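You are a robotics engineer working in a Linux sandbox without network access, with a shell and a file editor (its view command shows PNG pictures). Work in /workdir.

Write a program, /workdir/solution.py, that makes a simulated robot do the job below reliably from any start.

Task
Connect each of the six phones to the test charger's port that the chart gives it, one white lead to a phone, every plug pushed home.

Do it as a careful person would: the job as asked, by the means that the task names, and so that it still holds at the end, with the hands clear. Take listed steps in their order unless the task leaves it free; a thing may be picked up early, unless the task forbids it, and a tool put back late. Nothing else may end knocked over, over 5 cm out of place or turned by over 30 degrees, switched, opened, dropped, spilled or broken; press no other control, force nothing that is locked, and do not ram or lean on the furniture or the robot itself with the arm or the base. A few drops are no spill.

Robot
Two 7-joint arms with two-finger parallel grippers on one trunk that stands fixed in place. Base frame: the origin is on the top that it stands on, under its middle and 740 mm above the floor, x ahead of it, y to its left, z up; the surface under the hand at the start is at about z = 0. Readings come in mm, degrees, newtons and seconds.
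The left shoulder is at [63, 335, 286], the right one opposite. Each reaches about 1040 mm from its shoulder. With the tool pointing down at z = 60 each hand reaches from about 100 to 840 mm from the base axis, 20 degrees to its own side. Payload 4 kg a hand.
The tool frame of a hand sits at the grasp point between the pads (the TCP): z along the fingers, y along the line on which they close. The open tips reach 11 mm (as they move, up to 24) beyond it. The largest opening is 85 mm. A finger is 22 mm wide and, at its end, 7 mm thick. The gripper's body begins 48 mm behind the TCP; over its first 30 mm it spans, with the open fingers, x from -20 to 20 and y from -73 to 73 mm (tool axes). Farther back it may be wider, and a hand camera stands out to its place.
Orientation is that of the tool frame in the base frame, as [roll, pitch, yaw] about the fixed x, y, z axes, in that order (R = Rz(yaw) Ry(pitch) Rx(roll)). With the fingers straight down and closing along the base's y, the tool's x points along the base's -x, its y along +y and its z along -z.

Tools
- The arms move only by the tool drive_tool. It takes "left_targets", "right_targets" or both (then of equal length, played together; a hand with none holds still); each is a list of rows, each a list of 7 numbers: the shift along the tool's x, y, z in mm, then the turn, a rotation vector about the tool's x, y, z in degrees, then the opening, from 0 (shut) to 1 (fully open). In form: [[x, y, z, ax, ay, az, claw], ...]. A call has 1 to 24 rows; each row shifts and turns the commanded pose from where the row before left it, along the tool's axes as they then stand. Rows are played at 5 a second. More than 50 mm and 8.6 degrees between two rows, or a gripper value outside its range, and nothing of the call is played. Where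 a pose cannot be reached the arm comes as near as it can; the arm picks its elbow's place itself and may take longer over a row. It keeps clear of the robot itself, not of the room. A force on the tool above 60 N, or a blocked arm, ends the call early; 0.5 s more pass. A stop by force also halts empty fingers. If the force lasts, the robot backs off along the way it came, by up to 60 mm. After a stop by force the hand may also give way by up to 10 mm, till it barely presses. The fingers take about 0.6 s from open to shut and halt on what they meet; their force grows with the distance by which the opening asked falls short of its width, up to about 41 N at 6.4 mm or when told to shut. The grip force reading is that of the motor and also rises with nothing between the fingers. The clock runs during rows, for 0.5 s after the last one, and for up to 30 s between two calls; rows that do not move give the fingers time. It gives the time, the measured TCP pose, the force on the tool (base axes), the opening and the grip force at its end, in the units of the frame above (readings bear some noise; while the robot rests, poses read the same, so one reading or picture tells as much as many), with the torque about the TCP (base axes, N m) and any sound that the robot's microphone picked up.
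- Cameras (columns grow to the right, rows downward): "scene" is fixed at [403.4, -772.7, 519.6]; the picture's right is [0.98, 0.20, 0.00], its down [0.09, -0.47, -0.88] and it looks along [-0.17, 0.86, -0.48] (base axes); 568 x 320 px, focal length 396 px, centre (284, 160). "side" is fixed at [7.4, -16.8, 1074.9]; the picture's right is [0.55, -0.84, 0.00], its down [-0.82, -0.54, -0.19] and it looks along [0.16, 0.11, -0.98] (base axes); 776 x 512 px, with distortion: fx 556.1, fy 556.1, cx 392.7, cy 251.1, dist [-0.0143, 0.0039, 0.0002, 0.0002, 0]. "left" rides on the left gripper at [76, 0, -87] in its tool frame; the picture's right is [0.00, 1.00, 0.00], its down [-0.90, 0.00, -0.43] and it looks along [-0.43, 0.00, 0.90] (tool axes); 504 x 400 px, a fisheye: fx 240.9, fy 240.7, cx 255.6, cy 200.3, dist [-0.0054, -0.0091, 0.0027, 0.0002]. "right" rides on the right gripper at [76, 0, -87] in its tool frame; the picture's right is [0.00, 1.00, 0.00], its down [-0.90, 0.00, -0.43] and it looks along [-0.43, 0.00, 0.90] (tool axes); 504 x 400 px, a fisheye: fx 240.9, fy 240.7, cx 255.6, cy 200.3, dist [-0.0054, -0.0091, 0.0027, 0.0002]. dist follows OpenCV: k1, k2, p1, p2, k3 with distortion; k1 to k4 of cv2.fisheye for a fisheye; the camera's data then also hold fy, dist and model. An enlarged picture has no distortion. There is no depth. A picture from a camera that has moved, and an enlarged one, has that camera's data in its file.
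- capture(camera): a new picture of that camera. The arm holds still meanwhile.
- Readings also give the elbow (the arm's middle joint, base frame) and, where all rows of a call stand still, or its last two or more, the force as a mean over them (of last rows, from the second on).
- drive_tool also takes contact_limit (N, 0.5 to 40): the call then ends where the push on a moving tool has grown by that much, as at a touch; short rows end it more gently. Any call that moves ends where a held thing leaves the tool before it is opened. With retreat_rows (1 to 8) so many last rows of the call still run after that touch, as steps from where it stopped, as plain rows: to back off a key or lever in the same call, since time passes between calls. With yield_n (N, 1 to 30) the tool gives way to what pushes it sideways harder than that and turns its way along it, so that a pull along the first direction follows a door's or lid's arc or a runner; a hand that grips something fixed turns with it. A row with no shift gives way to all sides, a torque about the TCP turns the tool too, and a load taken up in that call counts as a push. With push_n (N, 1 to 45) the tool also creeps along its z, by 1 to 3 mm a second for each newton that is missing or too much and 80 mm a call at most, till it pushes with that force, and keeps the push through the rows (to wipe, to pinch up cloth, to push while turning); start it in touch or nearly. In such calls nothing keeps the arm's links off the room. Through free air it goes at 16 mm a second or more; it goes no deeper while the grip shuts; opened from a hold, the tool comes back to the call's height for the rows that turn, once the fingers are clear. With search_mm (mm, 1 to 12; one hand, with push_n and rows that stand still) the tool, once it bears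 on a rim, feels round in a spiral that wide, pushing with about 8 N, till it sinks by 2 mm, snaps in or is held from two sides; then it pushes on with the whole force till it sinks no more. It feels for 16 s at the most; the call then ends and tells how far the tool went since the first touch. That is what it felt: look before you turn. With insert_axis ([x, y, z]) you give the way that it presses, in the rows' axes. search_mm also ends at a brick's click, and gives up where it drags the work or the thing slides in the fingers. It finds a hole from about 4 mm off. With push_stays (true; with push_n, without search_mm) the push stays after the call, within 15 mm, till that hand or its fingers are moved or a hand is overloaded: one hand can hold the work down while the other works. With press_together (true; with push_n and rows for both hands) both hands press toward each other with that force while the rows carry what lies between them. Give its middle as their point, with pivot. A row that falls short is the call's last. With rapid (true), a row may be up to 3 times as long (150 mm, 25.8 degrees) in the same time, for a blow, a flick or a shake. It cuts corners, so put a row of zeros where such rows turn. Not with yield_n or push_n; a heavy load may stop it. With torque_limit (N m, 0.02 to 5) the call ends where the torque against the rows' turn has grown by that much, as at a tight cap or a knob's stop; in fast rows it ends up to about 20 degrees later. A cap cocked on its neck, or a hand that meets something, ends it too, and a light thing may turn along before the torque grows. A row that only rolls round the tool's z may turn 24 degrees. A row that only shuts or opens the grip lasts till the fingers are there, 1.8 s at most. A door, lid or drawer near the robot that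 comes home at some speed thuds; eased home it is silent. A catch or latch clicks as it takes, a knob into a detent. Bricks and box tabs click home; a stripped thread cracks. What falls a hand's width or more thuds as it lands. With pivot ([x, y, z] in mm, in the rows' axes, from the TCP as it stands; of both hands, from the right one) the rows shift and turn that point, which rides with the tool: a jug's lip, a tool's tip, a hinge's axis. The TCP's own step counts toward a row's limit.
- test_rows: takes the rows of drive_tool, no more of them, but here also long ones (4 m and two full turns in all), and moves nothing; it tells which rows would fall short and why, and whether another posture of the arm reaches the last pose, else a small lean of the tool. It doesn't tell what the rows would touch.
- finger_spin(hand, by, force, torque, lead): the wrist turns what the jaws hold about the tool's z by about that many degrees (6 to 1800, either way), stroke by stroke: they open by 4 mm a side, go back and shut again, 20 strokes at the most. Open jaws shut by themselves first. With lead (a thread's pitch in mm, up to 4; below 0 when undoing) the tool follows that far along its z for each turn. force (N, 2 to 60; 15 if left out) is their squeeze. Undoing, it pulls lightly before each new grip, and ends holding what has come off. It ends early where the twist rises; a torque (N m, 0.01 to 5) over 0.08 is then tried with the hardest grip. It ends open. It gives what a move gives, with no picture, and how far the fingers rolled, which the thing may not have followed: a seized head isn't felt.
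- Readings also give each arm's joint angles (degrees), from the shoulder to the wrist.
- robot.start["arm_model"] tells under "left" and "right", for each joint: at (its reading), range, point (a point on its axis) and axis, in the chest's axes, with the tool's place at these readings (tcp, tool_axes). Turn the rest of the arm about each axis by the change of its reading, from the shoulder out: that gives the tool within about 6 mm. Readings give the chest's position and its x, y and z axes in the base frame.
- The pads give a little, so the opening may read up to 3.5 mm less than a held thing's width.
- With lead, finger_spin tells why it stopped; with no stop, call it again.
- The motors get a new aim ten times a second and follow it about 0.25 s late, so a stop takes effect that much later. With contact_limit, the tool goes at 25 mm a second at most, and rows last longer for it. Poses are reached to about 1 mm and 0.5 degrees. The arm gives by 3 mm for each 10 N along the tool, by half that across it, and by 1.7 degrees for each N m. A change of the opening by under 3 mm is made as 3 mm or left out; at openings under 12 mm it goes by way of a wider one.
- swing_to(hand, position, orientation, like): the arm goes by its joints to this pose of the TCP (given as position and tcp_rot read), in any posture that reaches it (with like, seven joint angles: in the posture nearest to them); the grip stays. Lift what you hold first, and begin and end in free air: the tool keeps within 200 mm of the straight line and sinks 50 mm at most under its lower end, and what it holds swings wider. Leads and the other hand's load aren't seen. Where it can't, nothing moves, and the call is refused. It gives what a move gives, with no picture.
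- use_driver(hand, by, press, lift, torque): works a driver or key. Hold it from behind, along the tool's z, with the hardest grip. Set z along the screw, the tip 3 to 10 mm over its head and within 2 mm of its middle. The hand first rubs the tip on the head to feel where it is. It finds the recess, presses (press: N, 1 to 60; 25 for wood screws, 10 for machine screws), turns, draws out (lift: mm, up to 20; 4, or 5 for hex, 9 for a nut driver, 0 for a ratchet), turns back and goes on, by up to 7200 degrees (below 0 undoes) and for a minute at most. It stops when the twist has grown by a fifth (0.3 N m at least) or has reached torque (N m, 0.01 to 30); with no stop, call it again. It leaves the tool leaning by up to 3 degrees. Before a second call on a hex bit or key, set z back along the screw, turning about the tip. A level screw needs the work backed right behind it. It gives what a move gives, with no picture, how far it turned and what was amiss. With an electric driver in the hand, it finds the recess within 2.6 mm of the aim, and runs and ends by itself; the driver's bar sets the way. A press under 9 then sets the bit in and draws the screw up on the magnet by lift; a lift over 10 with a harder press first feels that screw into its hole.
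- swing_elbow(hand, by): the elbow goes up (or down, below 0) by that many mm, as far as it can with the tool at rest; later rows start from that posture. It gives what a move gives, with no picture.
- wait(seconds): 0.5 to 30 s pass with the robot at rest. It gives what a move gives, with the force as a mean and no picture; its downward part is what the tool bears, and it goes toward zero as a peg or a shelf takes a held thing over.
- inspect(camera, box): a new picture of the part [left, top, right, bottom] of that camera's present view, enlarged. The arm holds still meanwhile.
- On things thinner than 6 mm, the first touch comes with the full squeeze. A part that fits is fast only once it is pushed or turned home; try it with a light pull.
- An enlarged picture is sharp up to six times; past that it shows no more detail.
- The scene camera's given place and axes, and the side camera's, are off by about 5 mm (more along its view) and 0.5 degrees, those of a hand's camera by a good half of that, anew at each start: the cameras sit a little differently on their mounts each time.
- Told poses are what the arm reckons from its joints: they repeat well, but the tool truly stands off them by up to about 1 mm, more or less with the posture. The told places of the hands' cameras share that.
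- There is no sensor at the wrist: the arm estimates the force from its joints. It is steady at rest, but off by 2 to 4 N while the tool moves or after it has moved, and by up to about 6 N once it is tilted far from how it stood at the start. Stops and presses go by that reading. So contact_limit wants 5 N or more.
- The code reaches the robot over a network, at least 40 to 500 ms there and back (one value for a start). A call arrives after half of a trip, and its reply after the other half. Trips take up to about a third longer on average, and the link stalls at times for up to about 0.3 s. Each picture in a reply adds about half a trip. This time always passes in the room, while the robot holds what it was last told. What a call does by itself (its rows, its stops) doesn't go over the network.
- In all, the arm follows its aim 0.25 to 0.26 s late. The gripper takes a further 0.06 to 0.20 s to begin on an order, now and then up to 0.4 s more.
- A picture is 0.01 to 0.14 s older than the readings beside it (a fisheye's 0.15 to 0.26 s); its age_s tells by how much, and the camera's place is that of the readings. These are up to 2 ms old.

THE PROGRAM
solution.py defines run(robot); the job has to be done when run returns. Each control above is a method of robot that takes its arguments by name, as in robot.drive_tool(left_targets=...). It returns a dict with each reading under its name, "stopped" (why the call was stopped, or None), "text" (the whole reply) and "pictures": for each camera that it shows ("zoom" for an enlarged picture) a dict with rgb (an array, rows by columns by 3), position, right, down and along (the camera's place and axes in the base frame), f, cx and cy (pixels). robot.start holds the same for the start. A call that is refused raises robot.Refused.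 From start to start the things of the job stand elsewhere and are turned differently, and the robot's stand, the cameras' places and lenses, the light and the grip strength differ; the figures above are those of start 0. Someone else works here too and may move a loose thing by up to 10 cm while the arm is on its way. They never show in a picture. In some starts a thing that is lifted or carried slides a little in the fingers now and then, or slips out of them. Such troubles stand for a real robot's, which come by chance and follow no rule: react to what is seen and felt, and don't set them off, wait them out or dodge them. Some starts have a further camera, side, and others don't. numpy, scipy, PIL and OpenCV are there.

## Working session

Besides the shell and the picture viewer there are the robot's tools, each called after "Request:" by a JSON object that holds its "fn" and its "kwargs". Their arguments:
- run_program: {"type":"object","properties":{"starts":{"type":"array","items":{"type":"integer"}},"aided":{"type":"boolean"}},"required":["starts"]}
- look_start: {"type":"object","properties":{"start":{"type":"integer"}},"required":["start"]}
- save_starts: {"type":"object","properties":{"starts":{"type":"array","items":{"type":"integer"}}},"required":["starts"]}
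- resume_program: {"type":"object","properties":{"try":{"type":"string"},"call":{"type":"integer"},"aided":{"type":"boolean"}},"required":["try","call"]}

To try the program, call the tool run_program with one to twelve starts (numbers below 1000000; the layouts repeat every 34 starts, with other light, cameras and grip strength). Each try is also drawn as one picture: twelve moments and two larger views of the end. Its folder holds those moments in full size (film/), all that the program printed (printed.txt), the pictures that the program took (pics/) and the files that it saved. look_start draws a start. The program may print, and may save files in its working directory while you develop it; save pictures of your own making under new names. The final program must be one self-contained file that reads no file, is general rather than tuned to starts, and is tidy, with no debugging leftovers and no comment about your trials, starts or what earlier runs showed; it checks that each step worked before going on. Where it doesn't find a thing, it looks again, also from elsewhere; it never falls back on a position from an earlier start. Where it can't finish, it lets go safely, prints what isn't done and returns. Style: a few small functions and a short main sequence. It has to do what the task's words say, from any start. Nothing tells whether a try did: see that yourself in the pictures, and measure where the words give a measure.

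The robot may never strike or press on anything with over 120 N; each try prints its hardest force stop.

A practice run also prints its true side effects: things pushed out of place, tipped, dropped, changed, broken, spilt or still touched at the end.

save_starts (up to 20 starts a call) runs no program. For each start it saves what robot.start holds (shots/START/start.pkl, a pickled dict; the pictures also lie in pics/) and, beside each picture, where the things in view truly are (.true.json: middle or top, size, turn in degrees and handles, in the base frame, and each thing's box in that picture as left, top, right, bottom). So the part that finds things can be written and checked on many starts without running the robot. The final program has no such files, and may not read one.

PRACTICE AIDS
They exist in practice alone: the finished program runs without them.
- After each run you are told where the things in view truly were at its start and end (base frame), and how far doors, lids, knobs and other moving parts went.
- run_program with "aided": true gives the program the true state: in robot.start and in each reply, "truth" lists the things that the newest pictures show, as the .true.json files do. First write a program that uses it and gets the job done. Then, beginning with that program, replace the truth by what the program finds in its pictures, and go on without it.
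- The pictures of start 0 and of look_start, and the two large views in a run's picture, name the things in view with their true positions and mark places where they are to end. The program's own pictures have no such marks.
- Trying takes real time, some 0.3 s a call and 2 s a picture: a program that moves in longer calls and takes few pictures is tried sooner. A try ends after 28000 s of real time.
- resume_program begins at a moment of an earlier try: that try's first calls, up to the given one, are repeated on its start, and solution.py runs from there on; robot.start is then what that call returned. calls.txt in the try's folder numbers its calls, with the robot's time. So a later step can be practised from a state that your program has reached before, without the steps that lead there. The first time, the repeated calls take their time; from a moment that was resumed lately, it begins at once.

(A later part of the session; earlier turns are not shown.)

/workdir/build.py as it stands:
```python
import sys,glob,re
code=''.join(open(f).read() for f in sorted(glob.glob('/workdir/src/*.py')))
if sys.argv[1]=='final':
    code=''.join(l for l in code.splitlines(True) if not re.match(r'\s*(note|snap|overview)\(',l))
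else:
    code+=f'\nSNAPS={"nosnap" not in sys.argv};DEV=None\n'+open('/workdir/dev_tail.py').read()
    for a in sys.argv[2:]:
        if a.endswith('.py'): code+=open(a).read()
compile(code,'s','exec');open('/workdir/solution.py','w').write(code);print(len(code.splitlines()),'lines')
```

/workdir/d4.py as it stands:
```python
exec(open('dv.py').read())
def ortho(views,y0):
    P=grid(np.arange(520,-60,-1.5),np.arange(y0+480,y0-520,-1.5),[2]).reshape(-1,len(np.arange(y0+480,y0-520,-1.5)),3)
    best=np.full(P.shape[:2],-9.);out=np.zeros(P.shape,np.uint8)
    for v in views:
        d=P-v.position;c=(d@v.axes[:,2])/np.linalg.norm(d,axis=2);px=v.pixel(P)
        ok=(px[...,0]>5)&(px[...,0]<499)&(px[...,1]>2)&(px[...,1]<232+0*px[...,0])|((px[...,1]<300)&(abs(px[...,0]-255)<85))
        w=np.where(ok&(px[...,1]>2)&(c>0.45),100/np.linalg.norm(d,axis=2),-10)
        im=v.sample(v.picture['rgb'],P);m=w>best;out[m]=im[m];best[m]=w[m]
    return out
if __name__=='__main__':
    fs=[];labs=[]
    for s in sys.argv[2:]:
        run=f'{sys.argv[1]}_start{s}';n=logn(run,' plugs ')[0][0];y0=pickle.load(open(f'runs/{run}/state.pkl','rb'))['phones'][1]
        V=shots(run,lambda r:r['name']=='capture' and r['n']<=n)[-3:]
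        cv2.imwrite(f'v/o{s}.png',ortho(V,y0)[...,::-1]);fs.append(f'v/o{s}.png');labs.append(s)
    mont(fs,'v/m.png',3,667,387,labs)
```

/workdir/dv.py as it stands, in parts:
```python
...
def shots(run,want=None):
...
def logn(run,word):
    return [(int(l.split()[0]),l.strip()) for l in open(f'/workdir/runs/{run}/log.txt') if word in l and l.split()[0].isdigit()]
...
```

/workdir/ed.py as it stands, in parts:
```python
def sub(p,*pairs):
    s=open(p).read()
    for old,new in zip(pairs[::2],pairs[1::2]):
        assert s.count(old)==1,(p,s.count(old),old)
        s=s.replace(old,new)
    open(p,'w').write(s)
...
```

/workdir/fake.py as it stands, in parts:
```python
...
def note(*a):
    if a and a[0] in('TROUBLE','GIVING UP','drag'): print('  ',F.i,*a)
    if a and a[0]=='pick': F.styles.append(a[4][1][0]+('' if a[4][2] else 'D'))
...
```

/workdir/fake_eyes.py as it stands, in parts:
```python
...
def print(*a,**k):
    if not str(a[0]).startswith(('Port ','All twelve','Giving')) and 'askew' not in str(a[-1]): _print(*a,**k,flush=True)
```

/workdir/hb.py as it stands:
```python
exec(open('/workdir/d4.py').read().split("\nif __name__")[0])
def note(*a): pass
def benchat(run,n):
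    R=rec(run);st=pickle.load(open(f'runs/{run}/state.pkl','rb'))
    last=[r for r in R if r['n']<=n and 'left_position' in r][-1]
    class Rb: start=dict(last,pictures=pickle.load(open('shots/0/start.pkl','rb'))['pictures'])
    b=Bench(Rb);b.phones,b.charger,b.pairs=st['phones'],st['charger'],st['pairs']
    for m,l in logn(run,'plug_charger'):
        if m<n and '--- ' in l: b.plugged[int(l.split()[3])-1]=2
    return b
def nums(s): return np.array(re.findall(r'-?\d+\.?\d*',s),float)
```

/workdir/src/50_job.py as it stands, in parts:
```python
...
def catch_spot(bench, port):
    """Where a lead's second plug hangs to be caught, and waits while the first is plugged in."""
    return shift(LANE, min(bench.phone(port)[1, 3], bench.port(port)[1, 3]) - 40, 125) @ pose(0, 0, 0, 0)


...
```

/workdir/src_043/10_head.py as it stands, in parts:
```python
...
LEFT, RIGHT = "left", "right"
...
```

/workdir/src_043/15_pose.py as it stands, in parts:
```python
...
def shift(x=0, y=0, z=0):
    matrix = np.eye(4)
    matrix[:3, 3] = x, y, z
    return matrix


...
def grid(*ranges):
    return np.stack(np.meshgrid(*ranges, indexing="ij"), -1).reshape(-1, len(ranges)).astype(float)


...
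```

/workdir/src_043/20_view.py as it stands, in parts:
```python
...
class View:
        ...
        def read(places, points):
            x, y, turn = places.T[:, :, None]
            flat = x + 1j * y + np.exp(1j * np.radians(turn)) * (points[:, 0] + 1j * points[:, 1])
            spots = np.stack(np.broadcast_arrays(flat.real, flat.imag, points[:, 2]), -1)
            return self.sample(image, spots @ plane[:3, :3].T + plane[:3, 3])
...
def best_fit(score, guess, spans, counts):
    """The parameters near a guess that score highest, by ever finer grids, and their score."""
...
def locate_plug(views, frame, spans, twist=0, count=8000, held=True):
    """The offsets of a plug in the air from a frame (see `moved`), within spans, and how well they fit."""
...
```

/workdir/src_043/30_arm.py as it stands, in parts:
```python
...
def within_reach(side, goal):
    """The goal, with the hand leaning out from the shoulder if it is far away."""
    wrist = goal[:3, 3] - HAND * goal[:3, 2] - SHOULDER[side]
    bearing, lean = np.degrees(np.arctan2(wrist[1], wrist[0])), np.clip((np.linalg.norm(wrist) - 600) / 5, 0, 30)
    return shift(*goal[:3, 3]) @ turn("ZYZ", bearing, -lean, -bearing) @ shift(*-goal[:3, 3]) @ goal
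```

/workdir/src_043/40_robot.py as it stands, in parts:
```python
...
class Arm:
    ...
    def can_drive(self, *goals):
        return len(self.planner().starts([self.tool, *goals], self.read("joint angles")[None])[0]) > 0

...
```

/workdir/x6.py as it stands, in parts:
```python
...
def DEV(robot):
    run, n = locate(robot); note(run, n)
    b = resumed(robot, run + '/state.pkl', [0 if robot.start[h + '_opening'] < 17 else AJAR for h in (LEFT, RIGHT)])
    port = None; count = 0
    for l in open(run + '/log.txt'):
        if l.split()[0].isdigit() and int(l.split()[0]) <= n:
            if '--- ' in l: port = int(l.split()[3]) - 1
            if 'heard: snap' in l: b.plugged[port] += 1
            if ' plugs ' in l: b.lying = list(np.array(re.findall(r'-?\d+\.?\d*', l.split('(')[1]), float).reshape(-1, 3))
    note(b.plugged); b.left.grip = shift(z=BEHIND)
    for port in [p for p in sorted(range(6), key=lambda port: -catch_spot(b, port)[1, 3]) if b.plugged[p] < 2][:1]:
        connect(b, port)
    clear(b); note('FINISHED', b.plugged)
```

```bash
cd /workdir && cat > j1.py <<'E'
exec(open('hb.py').read())
cases=[('030_start75',218),('030_start75',226),('030_start84',41),('030_start90',439),('031_start111',298),('031_start111',306),('032_start143',230),('039_start177',234),('039_start189',229),('039_start189',787),('039_start189',795),('043_start183',597),('043_start183',608),('037_start145',437),('037_start145',445),('039_start171',55)]
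for run,n in cases:
    b=benchat(run,n); port=[int(l.split()[3])-1 for m,l in logn(run,'--- ') if m<=n][-1]
    vs=shots(run,list(range(n-4,n+1)));t=time.time()
    o,f=locate_plug(vs,catch_spot(b,port),(30,40,30,60,60,90),count=150000,held=False)
    b.left.claw=0
    ways=[(x,y,z) for z,x,y in grid([160,110,60],[-70,-30],[0,100]) if b.left.can_drive(within_reach(LEFT,shift(x,y,z)@b.left.tool))]
    print(run,n,len(vs),o.round(),round(f,2),'|',[l for m,l in logn(run,'hanging') if m==n][0].split('at')[1],round(time.time()-t),np.array(ways[:1]).round())
E
python3 j1.py 2>&1 | cut -c1-200
```

```text
030_start75 218 2 [ 10. -25. -17.   3. -33. -80.] 0.74 |  [9.6 -25.3 -17.0 3.4 -32.6 -79.4] 0.74 6 [[-70.   0. 160.]]
030_start75 226 2 [ -3.   0.   1.  29. -16. -23.] 0.72 |  [-3.4 0.10 0.95 29.2 -16.0 -23.2] 0.72 5 [[-70.   0. 160.]]
030_start84 41 2 [ -1.  -2. -10.  17.  -4. -15.] 0.73 |  [-1.17 -1.6 -10.4 16.3 -4.0 -15.3] 0.73 6 [[-30.   0. 160.]]
030_start90 439 2 [-3. -0. -1. 27. -4. -9.] 0.78 |  [-2.5 0.09 -0.73 28.0 -3.8 -9.5] 0.78 6 [[-70.   0. 160.]]
031_start111 298 2 [  3. -20.  -9.  34.  18.  68.] 0.67 |  [3.3 -20.1 -9.6 32.2 19.5 -90.0] 0.59 6 [[-70.   0. 160.]]
031_start111 306 2 [  0.   1.   0.  -2.  37. -35.] 0.85 |  [0.34 1.17 0.26 -1.45 35.9 -34.5] 0.85 6 [[-70.   0. 160.]]
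032_start143 230 2 [  1.  -0.  -0.  28. -18. -29.] 0.71 |  [1.05 -0.47 0.03 28.2 -17.8 -29.1] 0.71 6 [[-70.   0. 160.]]
039_start177 234 2 [  1.   1.   1.  28. -16. -24.] 0.73 |  [-1.8 -5.9 3.9 37.7 -9.7 13.8] 0.59 6 [[-70.   0. 160.]]
039_start189 229 2 [  2. -12. -16.  15. -13. -83.] 0.7 |  [1.6 -12.3 -15.6 15.6 -14.1 -82.0] 0.70 6 [[-70.   0. 160.]]
039_start189 787 2 [  1.  -5. -20.  41.  38. -84.] 0.73 |  [1.04 -4.9 -20.3 40.7 37.9 -84.4] 0.73 6 [[-70.   0. 160.]]
039_start189 795 2 [ 14.   8.  13. -39.  35.  18.] 0.85 |  [14.4 7.2 13.6 -39.5 34.8 19.1] 0.85 6 [[-70.   0. 160.]]
043_start183 597 2 [-13.  24.  -5.  55. -22.  31.] 0.34 |  [78.0 46.6 -34.5 59.2 8.4 -82.4] 0.51 7 [[-70.   0. 160.]]
043_start183 608 2 [-12.  28.  -8.  55. -22.  35.] 0.34 |  [77.8 -69.5 -19.8 -60.0 -20.4 8.4] 0.51 8 [[-70.   0. 160.]]
037_start145 437 2 [ 30. -38.   1.  60.  -8. -16.] 0.41 |  [72.8 -25.4 -38.2 -39.8 -7.8 2.1] 0.60 8 [[-70.   0. 160.]]
037_start145 445 2 [-26.  26.  28.  55. -15. -64.] 0.44 |  [71.9 -22.5 -39.4 -39.6 -7.7 2.3] 0.60 7 [[-70.   0. 160.]]
039_start171 55 2 [ 10. -23. -12.   2.   1.  62.] 0.63 |  [10.1 -22.7 -12.1 2.3 0.98 61.7] 0.63 6 []
```

```bash
cd /workdir && sed -i "s/^RUNS = .*/RUNS = ['043_start183']/; s/if b.plugged\[p\] < 2\]\[:1\]/if b.plugged[p] < 2][:2]/" x6.py && python3 build.py dev x6.py && python3 -m py_compile solution.py && grep -- "--- " runs/043_start183/log.txt | sed -n 20,36p; sed -n '459,462p;588,591p' runs/043_start183/calls.txt
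```

```text
1454 lines
328   803 --- 4 pass_second_plug
337   821 --- 4 plug_charger
361   862 --- 3 take_lead
382   930 --- 3 pass_first_plug
392   957 --- 3 catch_second_plug
404   992 --- 3 plug_phone
424  1023 --- 3 pass_second_plug
433  1041 --- 3 plug_charger
460  1095 --- 6 take_lead
481  1185 --- 6 pass_first_plug
491  1208 --- 6 catch_second_plug
504  1245 --- 6 plug_phone
524  1277 --- 6 pass_second_plug
532  1295 --- 6 plug_charger
556  1337 --- 5 take_lead
579  1411 --- 5 pass_first_plug
589  1436 --- 5 catch_second_plug
459 1095.4 s drive_tool
460 1095.5 s capture
461 1101.2 s swing_to
462 1106.8 s swing_to
588 1434.9 s drive_tool
589 1436.1 s drive_tool
590 1441.2 s swing_to
591 1449.6 s swing_to
```

Request:
{"fn": "resume_program", "kwargs": {"try": "043_start183", "call": 589}}

```text
start 183: the program ran to its end; ended at 1700 s after 98 calls; force stops 0; side effects: none; picture: runs/044_start183/film.png
truly, at the start (base frame, mm): white charging lead middle [222.0, 432.0, 2.0]; charging lead plug middle [188.0, 327.0, 4.0], turned -7.0 degrees; charging lead plug middle [229.0, 322.0, 4.0], turned -7.0 degrees; white charging lead middle [360.0, 512.0, 3.0]; charging lead plug middle [287.0, 429.0, 4.0], turned -30.0 degrees; charging lead plug middle [323.0, 409.0, 4.0], turned -29.0 degrees; white charging lead middle [419.0, 540.0, 3.0]; charging lead plug middle [381.0, 438.0, 4.0], turned -11.0 degrees; charging lead plug middle [414.0, 430.0, 4.0], turned -12.0 degrees; white charging lead middle [140.0, -121.0, 2.0]; charging lead plug middle [188.0, -22.0, 4.0], turned -37.0 degrees; charging lead plug middle [222.0, -47.0, 4.0], turned -37.0 degrees; white charging lead middle [265.0, -7.0, 3.0]; charging lead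 plug middle [201.0, 83.0, 4.0], turned 24.0 degrees; charging lead plug middle [240.0, 100.0, 4.0], turned 24.0 degrees; white charging lead middle [308.0, -107.0, 2.0]
truly, at the end (base frame, mm): white charging lead middle [399.0, 359.0, 108.0]; charging lead plug middle [380.0, 242.0, 51.0], turned -83.0 degrees; charging lead plug middle [467.0, 395.0, 159.0], turned 90.0 degrees; white charging lead middle [423.0, 183.0, 189.0]; charging lead plug middle [467.0, 235.0, 159.0], turned 93.0 degrees; charging lead plug middle [389.0, 158.0, 51.0], turned -82.0 degrees; white charging lead middle [395.0, 262.0, 116.0]; charging lead plug middle [467.0, 315.0, 159.0], turned 93.0 degrees; charging lead plug middle [375.0, 283.0, 51.0], turned -87.0 degrees; white charging lead middle [418.0, 122.0, 155.0]; charging lead plug middle [467.0, 75.0, 159.0], turned -93.0 degrees; charging lead plug middle [398.0, 75.0, 51.0], turned 97.0 degrees; white charging lead middle [417.0, 85.0, 107.0]; charging lead plug middle [394.0, 116.0, 51.0], turned 96.0 degrees; charging lead plug middle [464.0, -5.0, 159.0], turned 89.0 degrees; white charging lead middle [396.0, 129.0, 160.0]
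```

Request:
{"fn": "resume_program", "kwargs": {"try": "043_start183", "call": 460}}

```text
start 183: the program ran to its end; ended at 1587 s after 201 calls; force stops 0; side effects: none; picture: runs/045_start183/film.png
truly, at the start (base frame, mm): white charging lead middle [222.0, 432.0, 2.0]; charging lead plug middle [188.0, 327.0, 4.0], turned -7.0 degrees; charging lead plug middle [229.0, 322.0, 4.0], turned -7.0 degrees; white charging lead middle [360.0, 512.0, 3.0]; charging lead plug middle [287.0, 429.0, 4.0], turned -30.0 degrees; charging lead plug middle [323.0, 409.0, 4.0], turned -29.0 degrees; white charging lead middle [419.0, 540.0, 3.0]; charging lead plug middle [381.0, 438.0, 4.0], turned -11.0 degrees; charging lead plug middle [414.0, 430.0, 4.0], turned -12.0 degrees; white charging lead middle [140.0, -121.0, 2.0]; charging lead plug middle [188.0, -22.0, 4.0], turned -37.0 degrees; charging lead plug middle [222.0, -47.0, 4.0], turned -37.0 degrees; white charging lead middle [265.0, -7.0, 3.0]; charging lead plug middle [201.0, 83.0, 4.0], turned 24.0 degrees; charging lead plug middle [240.0, 100.0, 4.0], turned 24.0 degrees; white charging lead middle [308.0, -107.0, 2.0]
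truly, at the end (base frame, mm): white charging lead middle [399.0, 359.0, 108.0]; charging lead plug middle [380.0, 242.0, 51.0], turned -83.0 degrees; charging lead plug middle [467.0, 395.0, 159.0], turned 90.0 degrees; white charging lead middle [411.0, 195.0, 191.0]; charging lead plug middle [467.0, 235.0, 159.0], turned 91.0 degrees; charging lead plug middle [389.0, 158.0, 51.0], turned -82.0 degrees; white charging lead middle [395.0, 262.0, 116.0]; charging lead plug middle [467.0, 315.0, 159.0], turned 93.0 degrees; charging lead plug middle [375.0, 283.0, 51.0], turned -87.0 degrees; white charging lead middle [427.0, 95.0, 137.0]; charging lead plug middle [467.0, -5.0, 159.0], turned -92.0 degrees; charging lead plug middle [393.0, 116.0, 51.0], turned 97.0 degrees; white charging lead middle [422.0, 110.0, 95.0]; charging lead plug middle [398.0, 75.0, 52.0], turned -84.0 degrees; charging lead plug middle [467.0, 75.0, 159.0], turned 88.0 degrees; white charging lead middle [430.0, 138.0, 105.0]
```

```bash
cd /workdir; for r in 044 045; do echo == $r; grep -E -- "---|TROUBLE|hanging|pick|drag|caught|retaken|!|FIN|pushed" runs/${r}_start183/log.txt | cut -c1-130; done
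```

```text
== 044
  0     0 --- 5 catch_second_plug
 14  1476 hanging at [79.2 19.8 -43.3 50.0 35.9 -61.2] 0.53
 17  1509 TROUBLE 5 catch_second_plug the hanging plug was not seen
 19  1513 --- 5 catch_second_plug
 33  1544 hanging at [-2.4 -12.0 8.7 -21.8 -21.2 90.0] 0.64
 41  1578 hanging at [2.4 0.82 5.0 21.7 -20.0 7.2] 0.77
 44  1590 --- 5 plug_phone
 57  1605   ! drive_tool  heard: snap
 57  1605 pushed 14 [1.5 0.52 -1.7] [-0.40 -0.50 9.6]
 58  1606 pushed 26 [1.30 0.02 -0.21] [-0.50 1.20 24.5]
 59  1608 pushed 5 [-1.6 0.28 -0.10] [0.80 -2.4 5.1]
 63  1620 --- 5 pass_second_plug
 71  1639 --- 5 plug_charger
 85  1656 pushed 14 [-0.41 -0.74 -2.5] [-2.6 -1.8 11.1]
 86  1657   ! drive_tool  heard: snap
 86  1657 pushed 20 [-0.69 -0.58 -0.07] [-2.7 0.80 14.9]
 87  1659 pushed 26 [-0.10 -0.01 0.02] [-5.6 1.8 25.8]
 88  1660 pushed 5 [-0.01 0.10 -0.00] [-1.00 -1.20 5.4]
 98  1700 FINISHED (2 2 2 2 2 2)
== 045
  0     0 --- 6 take_lead
 17  1160 pick [243.7 114.4 150.4] ([243.8 115.2 150.9]) 0.80 (0 right 14 0 0 0) [-10.5 5.8 0.00]
 21  1169 --- 6 pass_first_plug
 31  1194 --- 6 catch_second_plug
 41  1225 hanging at [-0.32 -7.9 0.89 2.3 -1.8 58.0] 0.85
 49  1239 hanging at [-0.54 -8.3 1.00 2.2 -2.1 59.4] 0.86
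 52  1245 --- 6 plug_phone
 65  1261   ! drive_tool  heard: snap
 65  1261 pushed 14 [0.82 -0.12 -1.6] [0.30 0.00 8.8]
 66  1263 pushed 26 [1.9 0.13 0.18] [-2.3 3.8 25.3]
 67  1264 pushed 5 [-2.2 0.07 -0.10] [1.50 0.40 3.7]
 71  1277 --- 6 pass_second_plug
 80  1298 --- 6 plug_charger
 94  1315   ! drive_tool  heard: snap
 94  1315 pushed 14 [0.45 -0.30 -1.08] [-2.2 0.00 8.7]
 95  1316 pushed 26 [-0.30 -0.04 -0.37] [-5.6 2.9 26.4]
 96  1318 pushed 5 [-0.20 -0.02 -0.10] [-1.7 -1.10 6.1]
103  1339 --- 5 take_lead
120  1415 pick [189.9 -24.2 53.6] ([187.9 -23.8 53.6]) 0.96 (0 right 14 0 0 0) [0.00 0.00 0.00]
124  1425 --- 5 pass_first_plug
134  1448 --- 5 catch_second_plug
142  1471 hanging at [0.40 -4.1 3.0 1.12 0.82 0.15] 0.83
145  1477 --- 5 plug_phone
158  1491 pushed 14 [1.09 0.68 -4.4] [0.60 0.30 13.3]
159  1492   ! drive_tool  heard: snap
159  1492 pushed 20 [0.24 0.38 -0.41] [0.20 0.90 16.1]
160  1494 pushed 26 [1.10 0.10 -0.12] [-1.40 2.1 25.3]
161  1495 pushed 5 [-1.40 -0.20 0.00] [0.90 -1.10 5.5]
165  1508 --- 5 pass_second_plug
173  1526 --- 5 plug_charger
187  1542 pushed 14 [-0.31 -0.03 -4.5] [0.30 0.00 13.9]
188  1543 pushed 20 [-0.30 -0.13 -4.4] [-0.70 1.00 19.2]
189  1545   ! drive_tool  heard: snap
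189  1545 pushed 26 [0.42 -0.43 -0.62] [-1.8 1.10 24.0]
190  1546 pushed 32 [-0.11 0.09 0.06] [-2.6 3.6 31.0]
191  1548 pushed 5 [-0.01 0.10 -0.00] [1.20 -1.20 5.9]
201  1587 FINISHED (2 2 2 2 2 2)
```

```bash
cd /workdir; cat build.py; python3 build.py final && python3 -m py_compile solution.py && awk '/^# -+ postures/{exit} {print}' solution.py
```

```text
import sys,glob,re
code=''.join(open(f).read() for f in sorted(glob.glob('/workdir/src/*.py')))
if sys.argv[1]=='final':
    code=''.join(l for l in code.splitlines(True) if not re.match(r'\s*(note|snap|overview)\(',l))
else:
    code+=f'\nSNAPS={"nosnap" not in sys.argv};DEV=None\n'+open('/workdir/dev_tail.py').read()
    for a in sys.argv[2:]:
        if a.endswith('.py'): code+=open(a).read()
compile(code,'s','exec');open('/workdir/solution.py','w').write(code);print(len(code.splitlines()),'lines')
1355 lines
"""Connects each phone to the charger port that the chart gives it.

A lead lies flat, but its plugs go in upright.  So the right hand takes a plug
across its front and passes it to the left hand, which takes it from behind and
plugs it in.  The lead's other plug is caught while it hangs from the left hand.

Lengths are in mm and angles in degrees.  Poses are 4 x 4 matrices.  A plug's
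frame lies in the middle of its body, with z toward its tip and y across its width.
"""
import re
import warnings
from collections import namedtuple
from contextlib import suppress

import cv2
import numpy as np
from scipy.optimize import linear_sum_assignment
from scipy.spatial.distance import cdist
from scipy.spatial.transform import Rotation

warnings.filterwarnings("ignore", "Gimbal lock")

LEFT, RIGHT = "left", "right"

# Offsets from the middle of their row, from left to right, which is from port 1 to port 6.
PORTS, PHONES, COLUMNS = (pitch * np.linspace(2.5, -2.5, 6) for pitch in (42, 80, 67.5))
CHARGER_TOP, PHONE_TOP = 38.5, 146.5
LEAD = 400  # how far apart a lead's ends can be without a pull


# ---------------------------------------------------------------- poses

def shift(x=0, y=0, z=0):
    matrix = np.eye(4)
    matrix[:3, 3] = x, y, z
    return matrix


def turn(axes, *angles):
    matrix = np.eye(4)
    matrix[:3, :3] = Rotation.from_euler(axes, angles if len(angles) > 1 else angles[0], degrees=True).as_matrix()
    return matrix


def pose(x, y, z, yaw, pitch=0):
    """A hand with its camera's side toward the bearing yaw, its fingers tilted from straight down toward that side."""
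    return shift(x, y, z) @ turn("ZYX", yaw, -pitch, 180)


def steps(start, goals, stride=40):
    """Poses in straight lines from start through the goals, near enough together for one row each."""
    path = []
    for goal in goals:
        way = goal[:3, 3] - start[:3, 3]
        twist = Rotation.from_matrix(start[:3, :3].T @ goal[:3, :3]).as_rotvec()
        count = int(np.ceil(max(np.linalg.norm(way) / stride, np.degrees(np.linalg.norm(twist)) / 7, 1e-3)))
        for part in np.arange(1, count + 1) / count:
            path.append(shift(*way * part) @ start)
            path[-1][:3, :3] = start[:3, :3] @ Rotation.from_rotvec(twist * part).as_matrix()
        start = goal
    return path


def grid(*ranges):
    return np.stack(np.meshgrid(*ranges, indexing="ij"), -1).reshape(-1, len(ranges)).astype(float)


def unit(vectors):
    return vectors / np.linalg.norm(vectors, axis=-1, keepdims=True)


def above(place, height):
    return shift(z=height) @ place


def moved(frame, offsets):
    """A frame shifted along its x, y and z, then tilted about its x and y, then twisted about its z."""
    return frame @ shift(*offsets[:3]) @ turn("XYZ", *offsets[3:])


def facing(plug, direction):
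    """Of a plug's two frames, the one whose x points more in a direction."""
    return plug if plug[:3, 0] @ direction > 0 else plug @ turn("Z", 180)


# ---------------------------------------------------------------- pictures

class View:
    """A hand camera's picture, sampled at points of the base frame."""

    def __init__(self, picture, camera):
        self.picture, self.position, self.axes = picture, camera[:3, 3], camera[:3, :3]
        self.colour = np.log(picture["rgb"].astype(np.float32) + 8)
        self.soft, self.grey = cv2.GaussianBlur(self.colour, (0, 0), 1), self.colour.mean(2)
        self.white = self.colour[..., 0] - self.colour[..., 2] + 0.3 * self.grey  # as against the blue table

    def pixel(self, points):
        picture = self.picture
        x, y, z = np.moveaxis((points - self.position) @ self.axes, -1, 0)
        if picture.get("model") == "fisheye":
            radius = np.hypot(x, y) + 1e-9
            angle = np.arctan2(radius, z)
            scale = angle * np.polyval([*picture["dist"][::-1], 1], angle ** 2) / radius
        else:
            scale = 1 / np.maximum(z, 1e-3)
        return np.stack([picture["cx"] + picture["f"] * x * scale,
                         picture["cy"] + picture.get("fy", picture["f"]) * y * scale], -1)

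    def sample(self, image, points):
        """The image's values at a two-dimensional array of points."""
        return cv2.remap(image, self.pixel(points).astype(np.float32), None, cv2.INTER_LINEAR,
                         borderMode=cv2.BORDER_REPLICATE)

    def reader(self, image, plane=np.eye(4)):
        """A function that reads the image at a thing's points, for many places (x, y, turn) of it on a plane."""
        def read(places, points):
            x, y, turn = places.T[:, :, None]
            flat = x + 1j * y + np.exp(1j * np.radians(turn)) * (points[:, 0] + 1j * points[:, 1])
            spots = np.stack(np.broadcast_arrays(flat.real, flat.imag, points[:, 2]), -1)
            return self.sample(image, spots @ plane[:3, :3].T + plane[:3, 3])
        return read


def in_parts(score, guesses):
    return np.concatenate([score(part) for part in np.array_split(guesses, len(guesses) // 4000 + 1)])


def best_fit(score, guess, spans, counts):
    """The parameters near a guess that score highest, by ever finer grids, and their score."""
    guess, spans, counts = (np.array(value, float) for value in (guess, spans, counts))
    for _ in range(4):
        guesses = guess + grid(*(np.linspace(-span, span, 2 * int(count) + 1) for span, count in zip(spans, counts)))
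        scores = in_parts(score, guesses)
        guess, spans, counts = guesses[scores.argmax()], spans / np.maximum(counts, 1), np.minimum(counts, 3)
    return guess, scores.max()


def contrast(first, second, enough=0.5):
    return np.minimum(np.linalg.norm(first - second, axis=-1), enough).mean(1)


def find_phones(view):
    """The place of the row of phones, how well it fits, and the phones' colours from left to right."""
    read = view.reader(view.colour)

    def score(places):
        face = lambda across, height: read(places, grid([-4.5], PHONES + across, [height + 1.5]))
        middle = face(0, 125)
        edges = sum(contrast(middle, face(*spot)) for spot in ((38, 125), (-38, 125), (0, 158), (0, 84), (0, 101)))
        flaws = sum(contrast(middle, face(*spot)) for spot in ((27, 125), (-27, 125), (15, 138), (0, 70), (0, 50)))
        return edges - flaws

    place, fit = best_fit(score, [450, 200, 0], [90, 300, 6], [18, 75, 2])
    return place, fit, np.median(read(place[None], grid([-4.5], PHONES, range(114, 136, 3))).reshape(6, -1, 3), 1)


def find_chart(view, phones):
    """How well the chart behind the phones fits, and its colours from port 1 on."""
    read = view.reader(view.colour)

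    def row(places, across, height):
        return read(places, grid([0.62 * height], COLUMNS + across, [154 + height]))

    def score(places):
        middle, paper = row(places, 0, 0), np.maximum(row(places, 21, 0), row(places, -21, 0))
        words = np.mean([paper - row(places, across, -30) for across in (-12, -4, 4, 12)], (0, 3))
        flaws = sum(contrast(middle, row(places, *spot)) for spot in ((8, 13), (-8, 13), (8, -13), (-8, -13)))
        flaws += contrast(paper, row(places, 0, -50))
        return 2 * contrast(middle, paper) + 2 * np.minimum(words.min(1), 0.2) - flaws

    place, fit = best_fit(score, phones + [135, 0, 0], [50, 110, 9], [12, 28, 5])
    return fit, np.median([row(place[None], across, height)[0] for across in (-5, 5) for height in (-10, 0, 10)], 0)


def find_charger(view, guess):
    """The place of the charger's row of ports, by its ends, digits, front edge and slots; None if it fits badly."""
    digits, gaps = [-27, -21, -15], np.r_[PORTS + 21, -126]

    def score(places):
        def lighter(image, first, second, enough):
            first, second = (view.reader(image)(places, grid(*points, [CHARGER_TOP])) for points in (first, second))
            return np.clip((first - second) / enough, -1, 1).mean(1)

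        ends = [lighter(view.white, *([[-28, -20, -12, -4], [side * y]] for y in (129, 138)), 0.25) for side in (-1, 1)]
        numbers = sum(lighter(view.grey, (digits, PORTS + y), (digits, PORTS), 0.4) for y in (-14, 14))
        front = lighter(view.grey, ([-30], gaps), ([-38], gaps), 0.3)
        slots = lighter(view.grey, ([-8], PORTS), ([0], PORTS), 0.4)
        return 2 * np.minimum(*ends) + numbers + front + slots / 2

    place, fit = best_fit(score, guess, [105, 100, 21], [35, 25, 10])
    return place if fit > 4.3 else None


def pair_up(chart, phones):
    """For each port, the number from the left of the phone that has its colour."""
    chart, phones = (colours - colours.mean(0) for colours in (chart, phones))
    return linear_sum_assignment(((chart[:, None] - phones) ** 2).sum(2))[1]


def camera_error(view, tool):
    """How far a hand's camera stands off its told place (tool axes), from the light strips on its open fingers."""
    grey, length = cv2.GaussianBlur(np.exp(view.grey), (0, 0), 0.7), np.arange(-22, 0, 3)

    def score(errors):
        def level(across, along):
            points = grid([11], np.r_[across, np.negative(across)], along) - errors[:, None]
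            return view.sample(grey, points @ tool[:3, :3].T + tool[:3, 3]).mean(1)

        edges = [edge for step in (0.4, 1.2) for edge in (
            level([44.5 + step], length) - level([44.5 - step], length),
            level([49.5 - step], length) - level([49.5 + step], length),
            level([46, 47, 48], [-25 + 2 * step]) - level([46, 47, 48], [-25 - 2 * step]))]
        return np.sqrt(np.maximum(edges, 0) / level([44, 47, 50], length)).sum(0)

    return best_fit(score, [0, 0, 0], [8, 7, 10], [12, 10, 10])


Pattern = namedtuple("Pattern", "points shape enough")


def pattern(first, last, half_width, enough):
    """Points round a white thing that lies on the table along x, the brightness expected at them, and the least fit."""
    points = grid(np.arange(first, last + 1, 2), np.arange(-11, 12, 2), [0])
    shape = np.clip((half_width(points[:, 0]) - abs(points[:, 1])) / 2 + 0.5, 0, 1)
    return Pattern(points, unit(shape - shape.mean()), enough)


PLUG = pattern(-31, 27, lambda x: np.select([x > end for end in (19, 12, -12, -19)], [-1, 4.33, 6.5, 2.7], 1.75), 0.77)
CORD = pattern(-15, 15, lambda x: 1.75, 0.6)


def fit_lying(view, thing, *search):
    """The place near a guess (see `best_fit`) of a plug or a piece of cord on the table, and how well it fits."""
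    read = view.reader(view.white, shift(z=4))

    def score(places):
        seen = read(places, thing.points)
        return seen @ thing.shape / np.sqrt(seen.var(1) * len(thing.shape) + 0.3)

    return best_fit(score, *search)


def find_lying(view, thing, *ranges):
    """Plugs or pieces of cord on the table within ranges of x and y, as rows of x, y and turn; the clearest first."""
    xs, ys = (np.arange(low, high, 2) for low, high in ranges)
    image = view.reader(view.white, shift(z=4))(grid(xs, [0], [0]), grid([0], ys, [0]))
    blobs = cv2.GaussianBlur(image, (0, 0), 2) - cv2.GaussianBlur(image, (0, 0), 6)
    peaks = np.flatnonzero((blobs == cv2.dilate(blobs, np.ones((13, 13)))) & (blobs > 0.06))
    spots = grid(xs, ys, [90])[peaks[np.argsort(-blobs.flat[peaks])][:36]]
    fits, found = [fit_lying(view, thing, spot, [8, 8, 180 if thing is PLUG else 85], [3, 3, 15]) for spot in spots], []
    for place, fit in sorted(fits, key=lambda best: -best[1]):
        if fit > thing.enough and all(np.linalg.norm(place[:2] - other[:2]) > 10 for other in found):
            found.append(place)
    return found


def find_socket(view, socket, span):
    """The pose of the socket near a guess, and how well it fits: a dark slot in a lighter rim."""
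    read = view.reader(cv2.GaussianBlur(view.grey, (0, 0), 1), socket)
    length, ends = np.linspace(-3.6, 3.6, 5), [-0.7, 0.7]

    def score(places):
        level = lambda across, along: read(places, grid(across, along, [0])).mean(1)
        sides = [level([sign * 2.05], length) - level([sign * 1.2], length) for sign in (-1, 1)]
        sides += [level(ends, [sign * 5.0]) - level(ends, [sign * 4.1]) for sign in (-1, 1)]
        return np.mean(sides, 0) + np.min(sides, 0)

    (x, y, _), fit = best_fit(score, [0, 0, 0], [span, span, 0], [4 * span, 4 * span, 0])
    return socket @ shift(x, y), fit


def plug_edges(eyes):
    """For eyes in a plug's frame: points on its edges, the way out across each, and how many of their faces show."""
    across = unit(np.cross(eyes, [0, 0, 1]))[:, None] * [[1], [-1]]
    lines = [np.sign(across) * [2.2, 4.7, 0] + 1.8 * across + [0, 0, z] for z in range(-11, 12, 3)]
    lines += [radius * across + [0, 0, z] for z, radius in ((-16, 2.6), (-18.5, 2.3), (-22, 1.75))]
    points, outs, faces = [*lines], [across] * len(lines), [np.ones((len(eyes), 2 * len(lines)))]
    rim = np.vstack([grid([-4, 4], [-4, -1.5, 1.5, 4], [0]), grid([-1.5, 1.5], [-6.5, 6.5], [0]),
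                     grid([-3.5, 3.5], [-6, 6], [0])])
    sides = unit(np.sign(rim) * (abs(rim) > [3, 5, 0]))
    for end in np.array([[0, 0, -1], [0, 0, 1]]):
        rays = eyes[:, None] - rim - 12 * end
        out = unit(np.cross(rays, np.cross(sides, end)))
        points.append(eyes[:, None] - rays)
        outs.append(out * np.sign((out * (sides + end)).sum(2, keepdims=True)))
        faces.append(1 * (rays @ end > 0) + ((rays * sides).sum(2) > 0))
    return np.hstack(points), np.hstack(outs), np.hstack(faces)


def plug_fit(view, places, axes, step):
    """How well a picture shows a plug's edges, give or take a step, for many poses of it."""
    points, outs, faces = plug_edges(((view.position - places)[:, None] @ axes)[:, 0])
    inner, outer = (view.sample(view.soft, places[:, None] + (points + side * outs) @ axes.swapaxes(1, 2))
                    for side in (-step, step))
    whiter = np.tanh((inner - outer) @ [11, 1, -9]) * (faces == 1)
    strength = np.tanh(5 * np.linalg.norm(inner - outer, axis=2)) * (faces > 0)
    return (whiter.sum(1) / (faces == 1).sum(1) + strength.sum(1) / (faces > 0).sum(1)) / 2


def locate_plug(views, frame, spans, twist=0, count=8000, held=True):
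    """The offsets of a plug in the air from a frame (see `moved`), within spans, and how well they fit."""
    def score(offsets):
        places = offsets[:, :3] @ frame[:3, :3].T + frame[:3, 3]
        axes = frame[:3, :3] @ Rotation.from_euler("XYZ", offsets[:, 3:], degrees=True).as_matrix()
        slip = abs(offsets) @ [0, 0, 0.02, 0, 0.004, 0]  # a held plug has most likely stayed as it was taken
        return np.mean([plug_fit(view, places, axes, step) for view in views], 0) - held * slip

    random, middle = np.random.default_rng(0), np.array([0, 0, 0, 0, 0, twist])
    guesses = random.uniform(middle - spans, middle + spans, (count, 6))
    for step, kept in zip(np.geomspace(2.5, 0.35, 12), np.geomspace(200, 10, 12).astype(int)):
        fits = in_parts(score, guesses)
        best = np.argsort(-fits)[:kept]
        first, second, third = guesses[random.choice(best, (3, 1000))]
        stray = random.normal(size=(1000, 6)) * step * [0.4, 0.4, 0.4, 1.5, 1.5, 3]
        stray += (second - third) * random.uniform(0, 0.7, (1000, 1)) ** 2
        guesses = np.vstack([guesses[best], np.clip(first + stray, middle - spans, middle + spans)])
    return guesses[0], fits.max()


def run_up(view, plug, ahead):
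    """The way from a grip on a lying plug to where the table ahead of it is bare enough for the fingers to land."""
    runs, read = np.arange(0, 54 - ahead, 12), view.reader(view.white, shift(z=4))
    soles = [grid(np.arange(-12, 13, 2) + ahead + run, [-18, -15, -12, 12, 15, 18], [0]) for run in runs]
    seen = np.array([read(plug[None, :3], sole)[0] for sole in soles])
    clutter = np.percentile(abs(seen - np.median(seen)), 92, axis=1)
    return turn("Z", plug[2])[:3, 0] * runs[np.argmin(clutter + runs / 150)]


def find_held(view, tool, guess):
    """The pose in the tool of a plug that is held from behind, as deep as a guess; by the edges of its body and tip."""
    read, depth = view.reader(view.soft, tool @ turn("X", 90)), guess[2, 3]

    def score(guesses):
        places = np.c_[guesses[:, 0], np.full(len(guesses), depth), guesses[:, 1]]

        def edge(out, along, across):
            inner, outer = (read(places, grid([out + side], [along], [-across, across])) for side in (-0.3, 0.3))
            return contrast(inner, outer, 0.3)

        flaws = np.sort([edge(4, along, 3) for along in np.arange(-9, 10)], 0)[-2:].sum(0)
        tip = edge(1.2, 18.2, 3) - edge(1.2, 18.2, 5.2)
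        body = edge(4, 11.7, 3) + edge(4, 11.3, 5.2) + 2 * edge(4, -11.7, 3)
        return tip + body - flaws - ((guesses[:, 0] - guess[0, 3]) / 20) ** 2 - (guesses[:, 1] / 40) ** 2

    (x, lean), fit = best_fit(score, [0, 0], [9, 20], [45, 20])
    return shift(x, 0, depth) @ turn("Y", -lean)
```

```bash
cd /workdir && grep -n "fit = best_fit(score, \[0, 0\], \[9, 20\]" -A2 src/20_view.py; python3 - <<'E'
import ast,sys
src=open('solution.py').read();t=ast.parse(src)
# unused locals and top-level names
for f in ast.walk(t):
    if isinstance(f,ast.FunctionDef):
        st={n.id for n in ast.walk(f) if isinstance(n,ast.Name) and isinstance(n.ctx,ast.Store)}
        ld={n.id for n in ast.walk(f) if isinstance(n,ast.Name) and isinstance(n.ctx,ast.Load)}
        args={a.arg for a in f.args.args}
        u=(st|args)-ld-{'_','self'}
        if u: print(f.name,u)
names=[n.name for n in t.body if isinstance(n,(ast.FunctionDef,ast.ClassDef))]+[x.id for n in t.body if isinstance(n,ast.Assign) for tg in n.targets for x in ast.walk(tg) if isinstance(x,ast.Name)]
ld={n.id for n in ast.walk(t) if isinstance(n,ast.Name) and isinstance(n.ctx,ast.Load)}
print('unused top',[n for n in names if n not in ld]); print('long',[i+1 for i,l in enumerate(src.splitlines()) if len(l)>120])
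print(sorted(((n.end_lineno-n.lineno+1,n.name) for n in ast.walk(t) if isinstance(n,ast.FunctionDef)),reverse=True)[:8])
E
```

```text
263:    (x, lean), fit = best_fit(score, [0, 0], [9, 20], [45, 20])
264-    note("held", depth, x, -lean, fit)
265-    return shift(x, 0, depth) @ turn("Y", -lean)
find_held {'fit'}
take_lead {'port'}
put_down {'port', 'tries'}
pass_first_plug {'port', 'tries'}
pass_second_plug {'tries'}
pass_back {'tries'}
plug_phone {'tries'}
plug_charger {'tries'}
unused top []
long []
[(28, 'sight_hanging'), (28, 'pass_back'), (27, 'aim'), (23, 'postures'), (22, 'push_home'), (20, 'pick'), (19, 'take_over'), (19, 'penalty')]
```

```bash
cd /workdir && python3 - <<'E'
from ed import sub
sub('src/20_view.py','''    (x, lean), fit = best_fit(score, [0, 0], [9, 20], [45, 20])
    note("held", depth, x, -lean, fit)''','''    (x, lean), _ = best_fit(score, [0, 0], [9, 20], [45, 20])
    note("held", depth, x, -lean, _)''')
E
rm -rf src_046; cp -r src src_046; timeout 400 python3 fake.py 24 -t 2>&1 | tail -1; python3 build.py final && python3 -c "import solution" && grep -nE "note|overview|save_state|pickle|open\(" solution.py; cp solution.py final_046.py
```

```text
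24 [466.  -0.   0.] [348.   4.  -4.] 10 T 1061 cpu 73 r r r r r r
1355 lines
```

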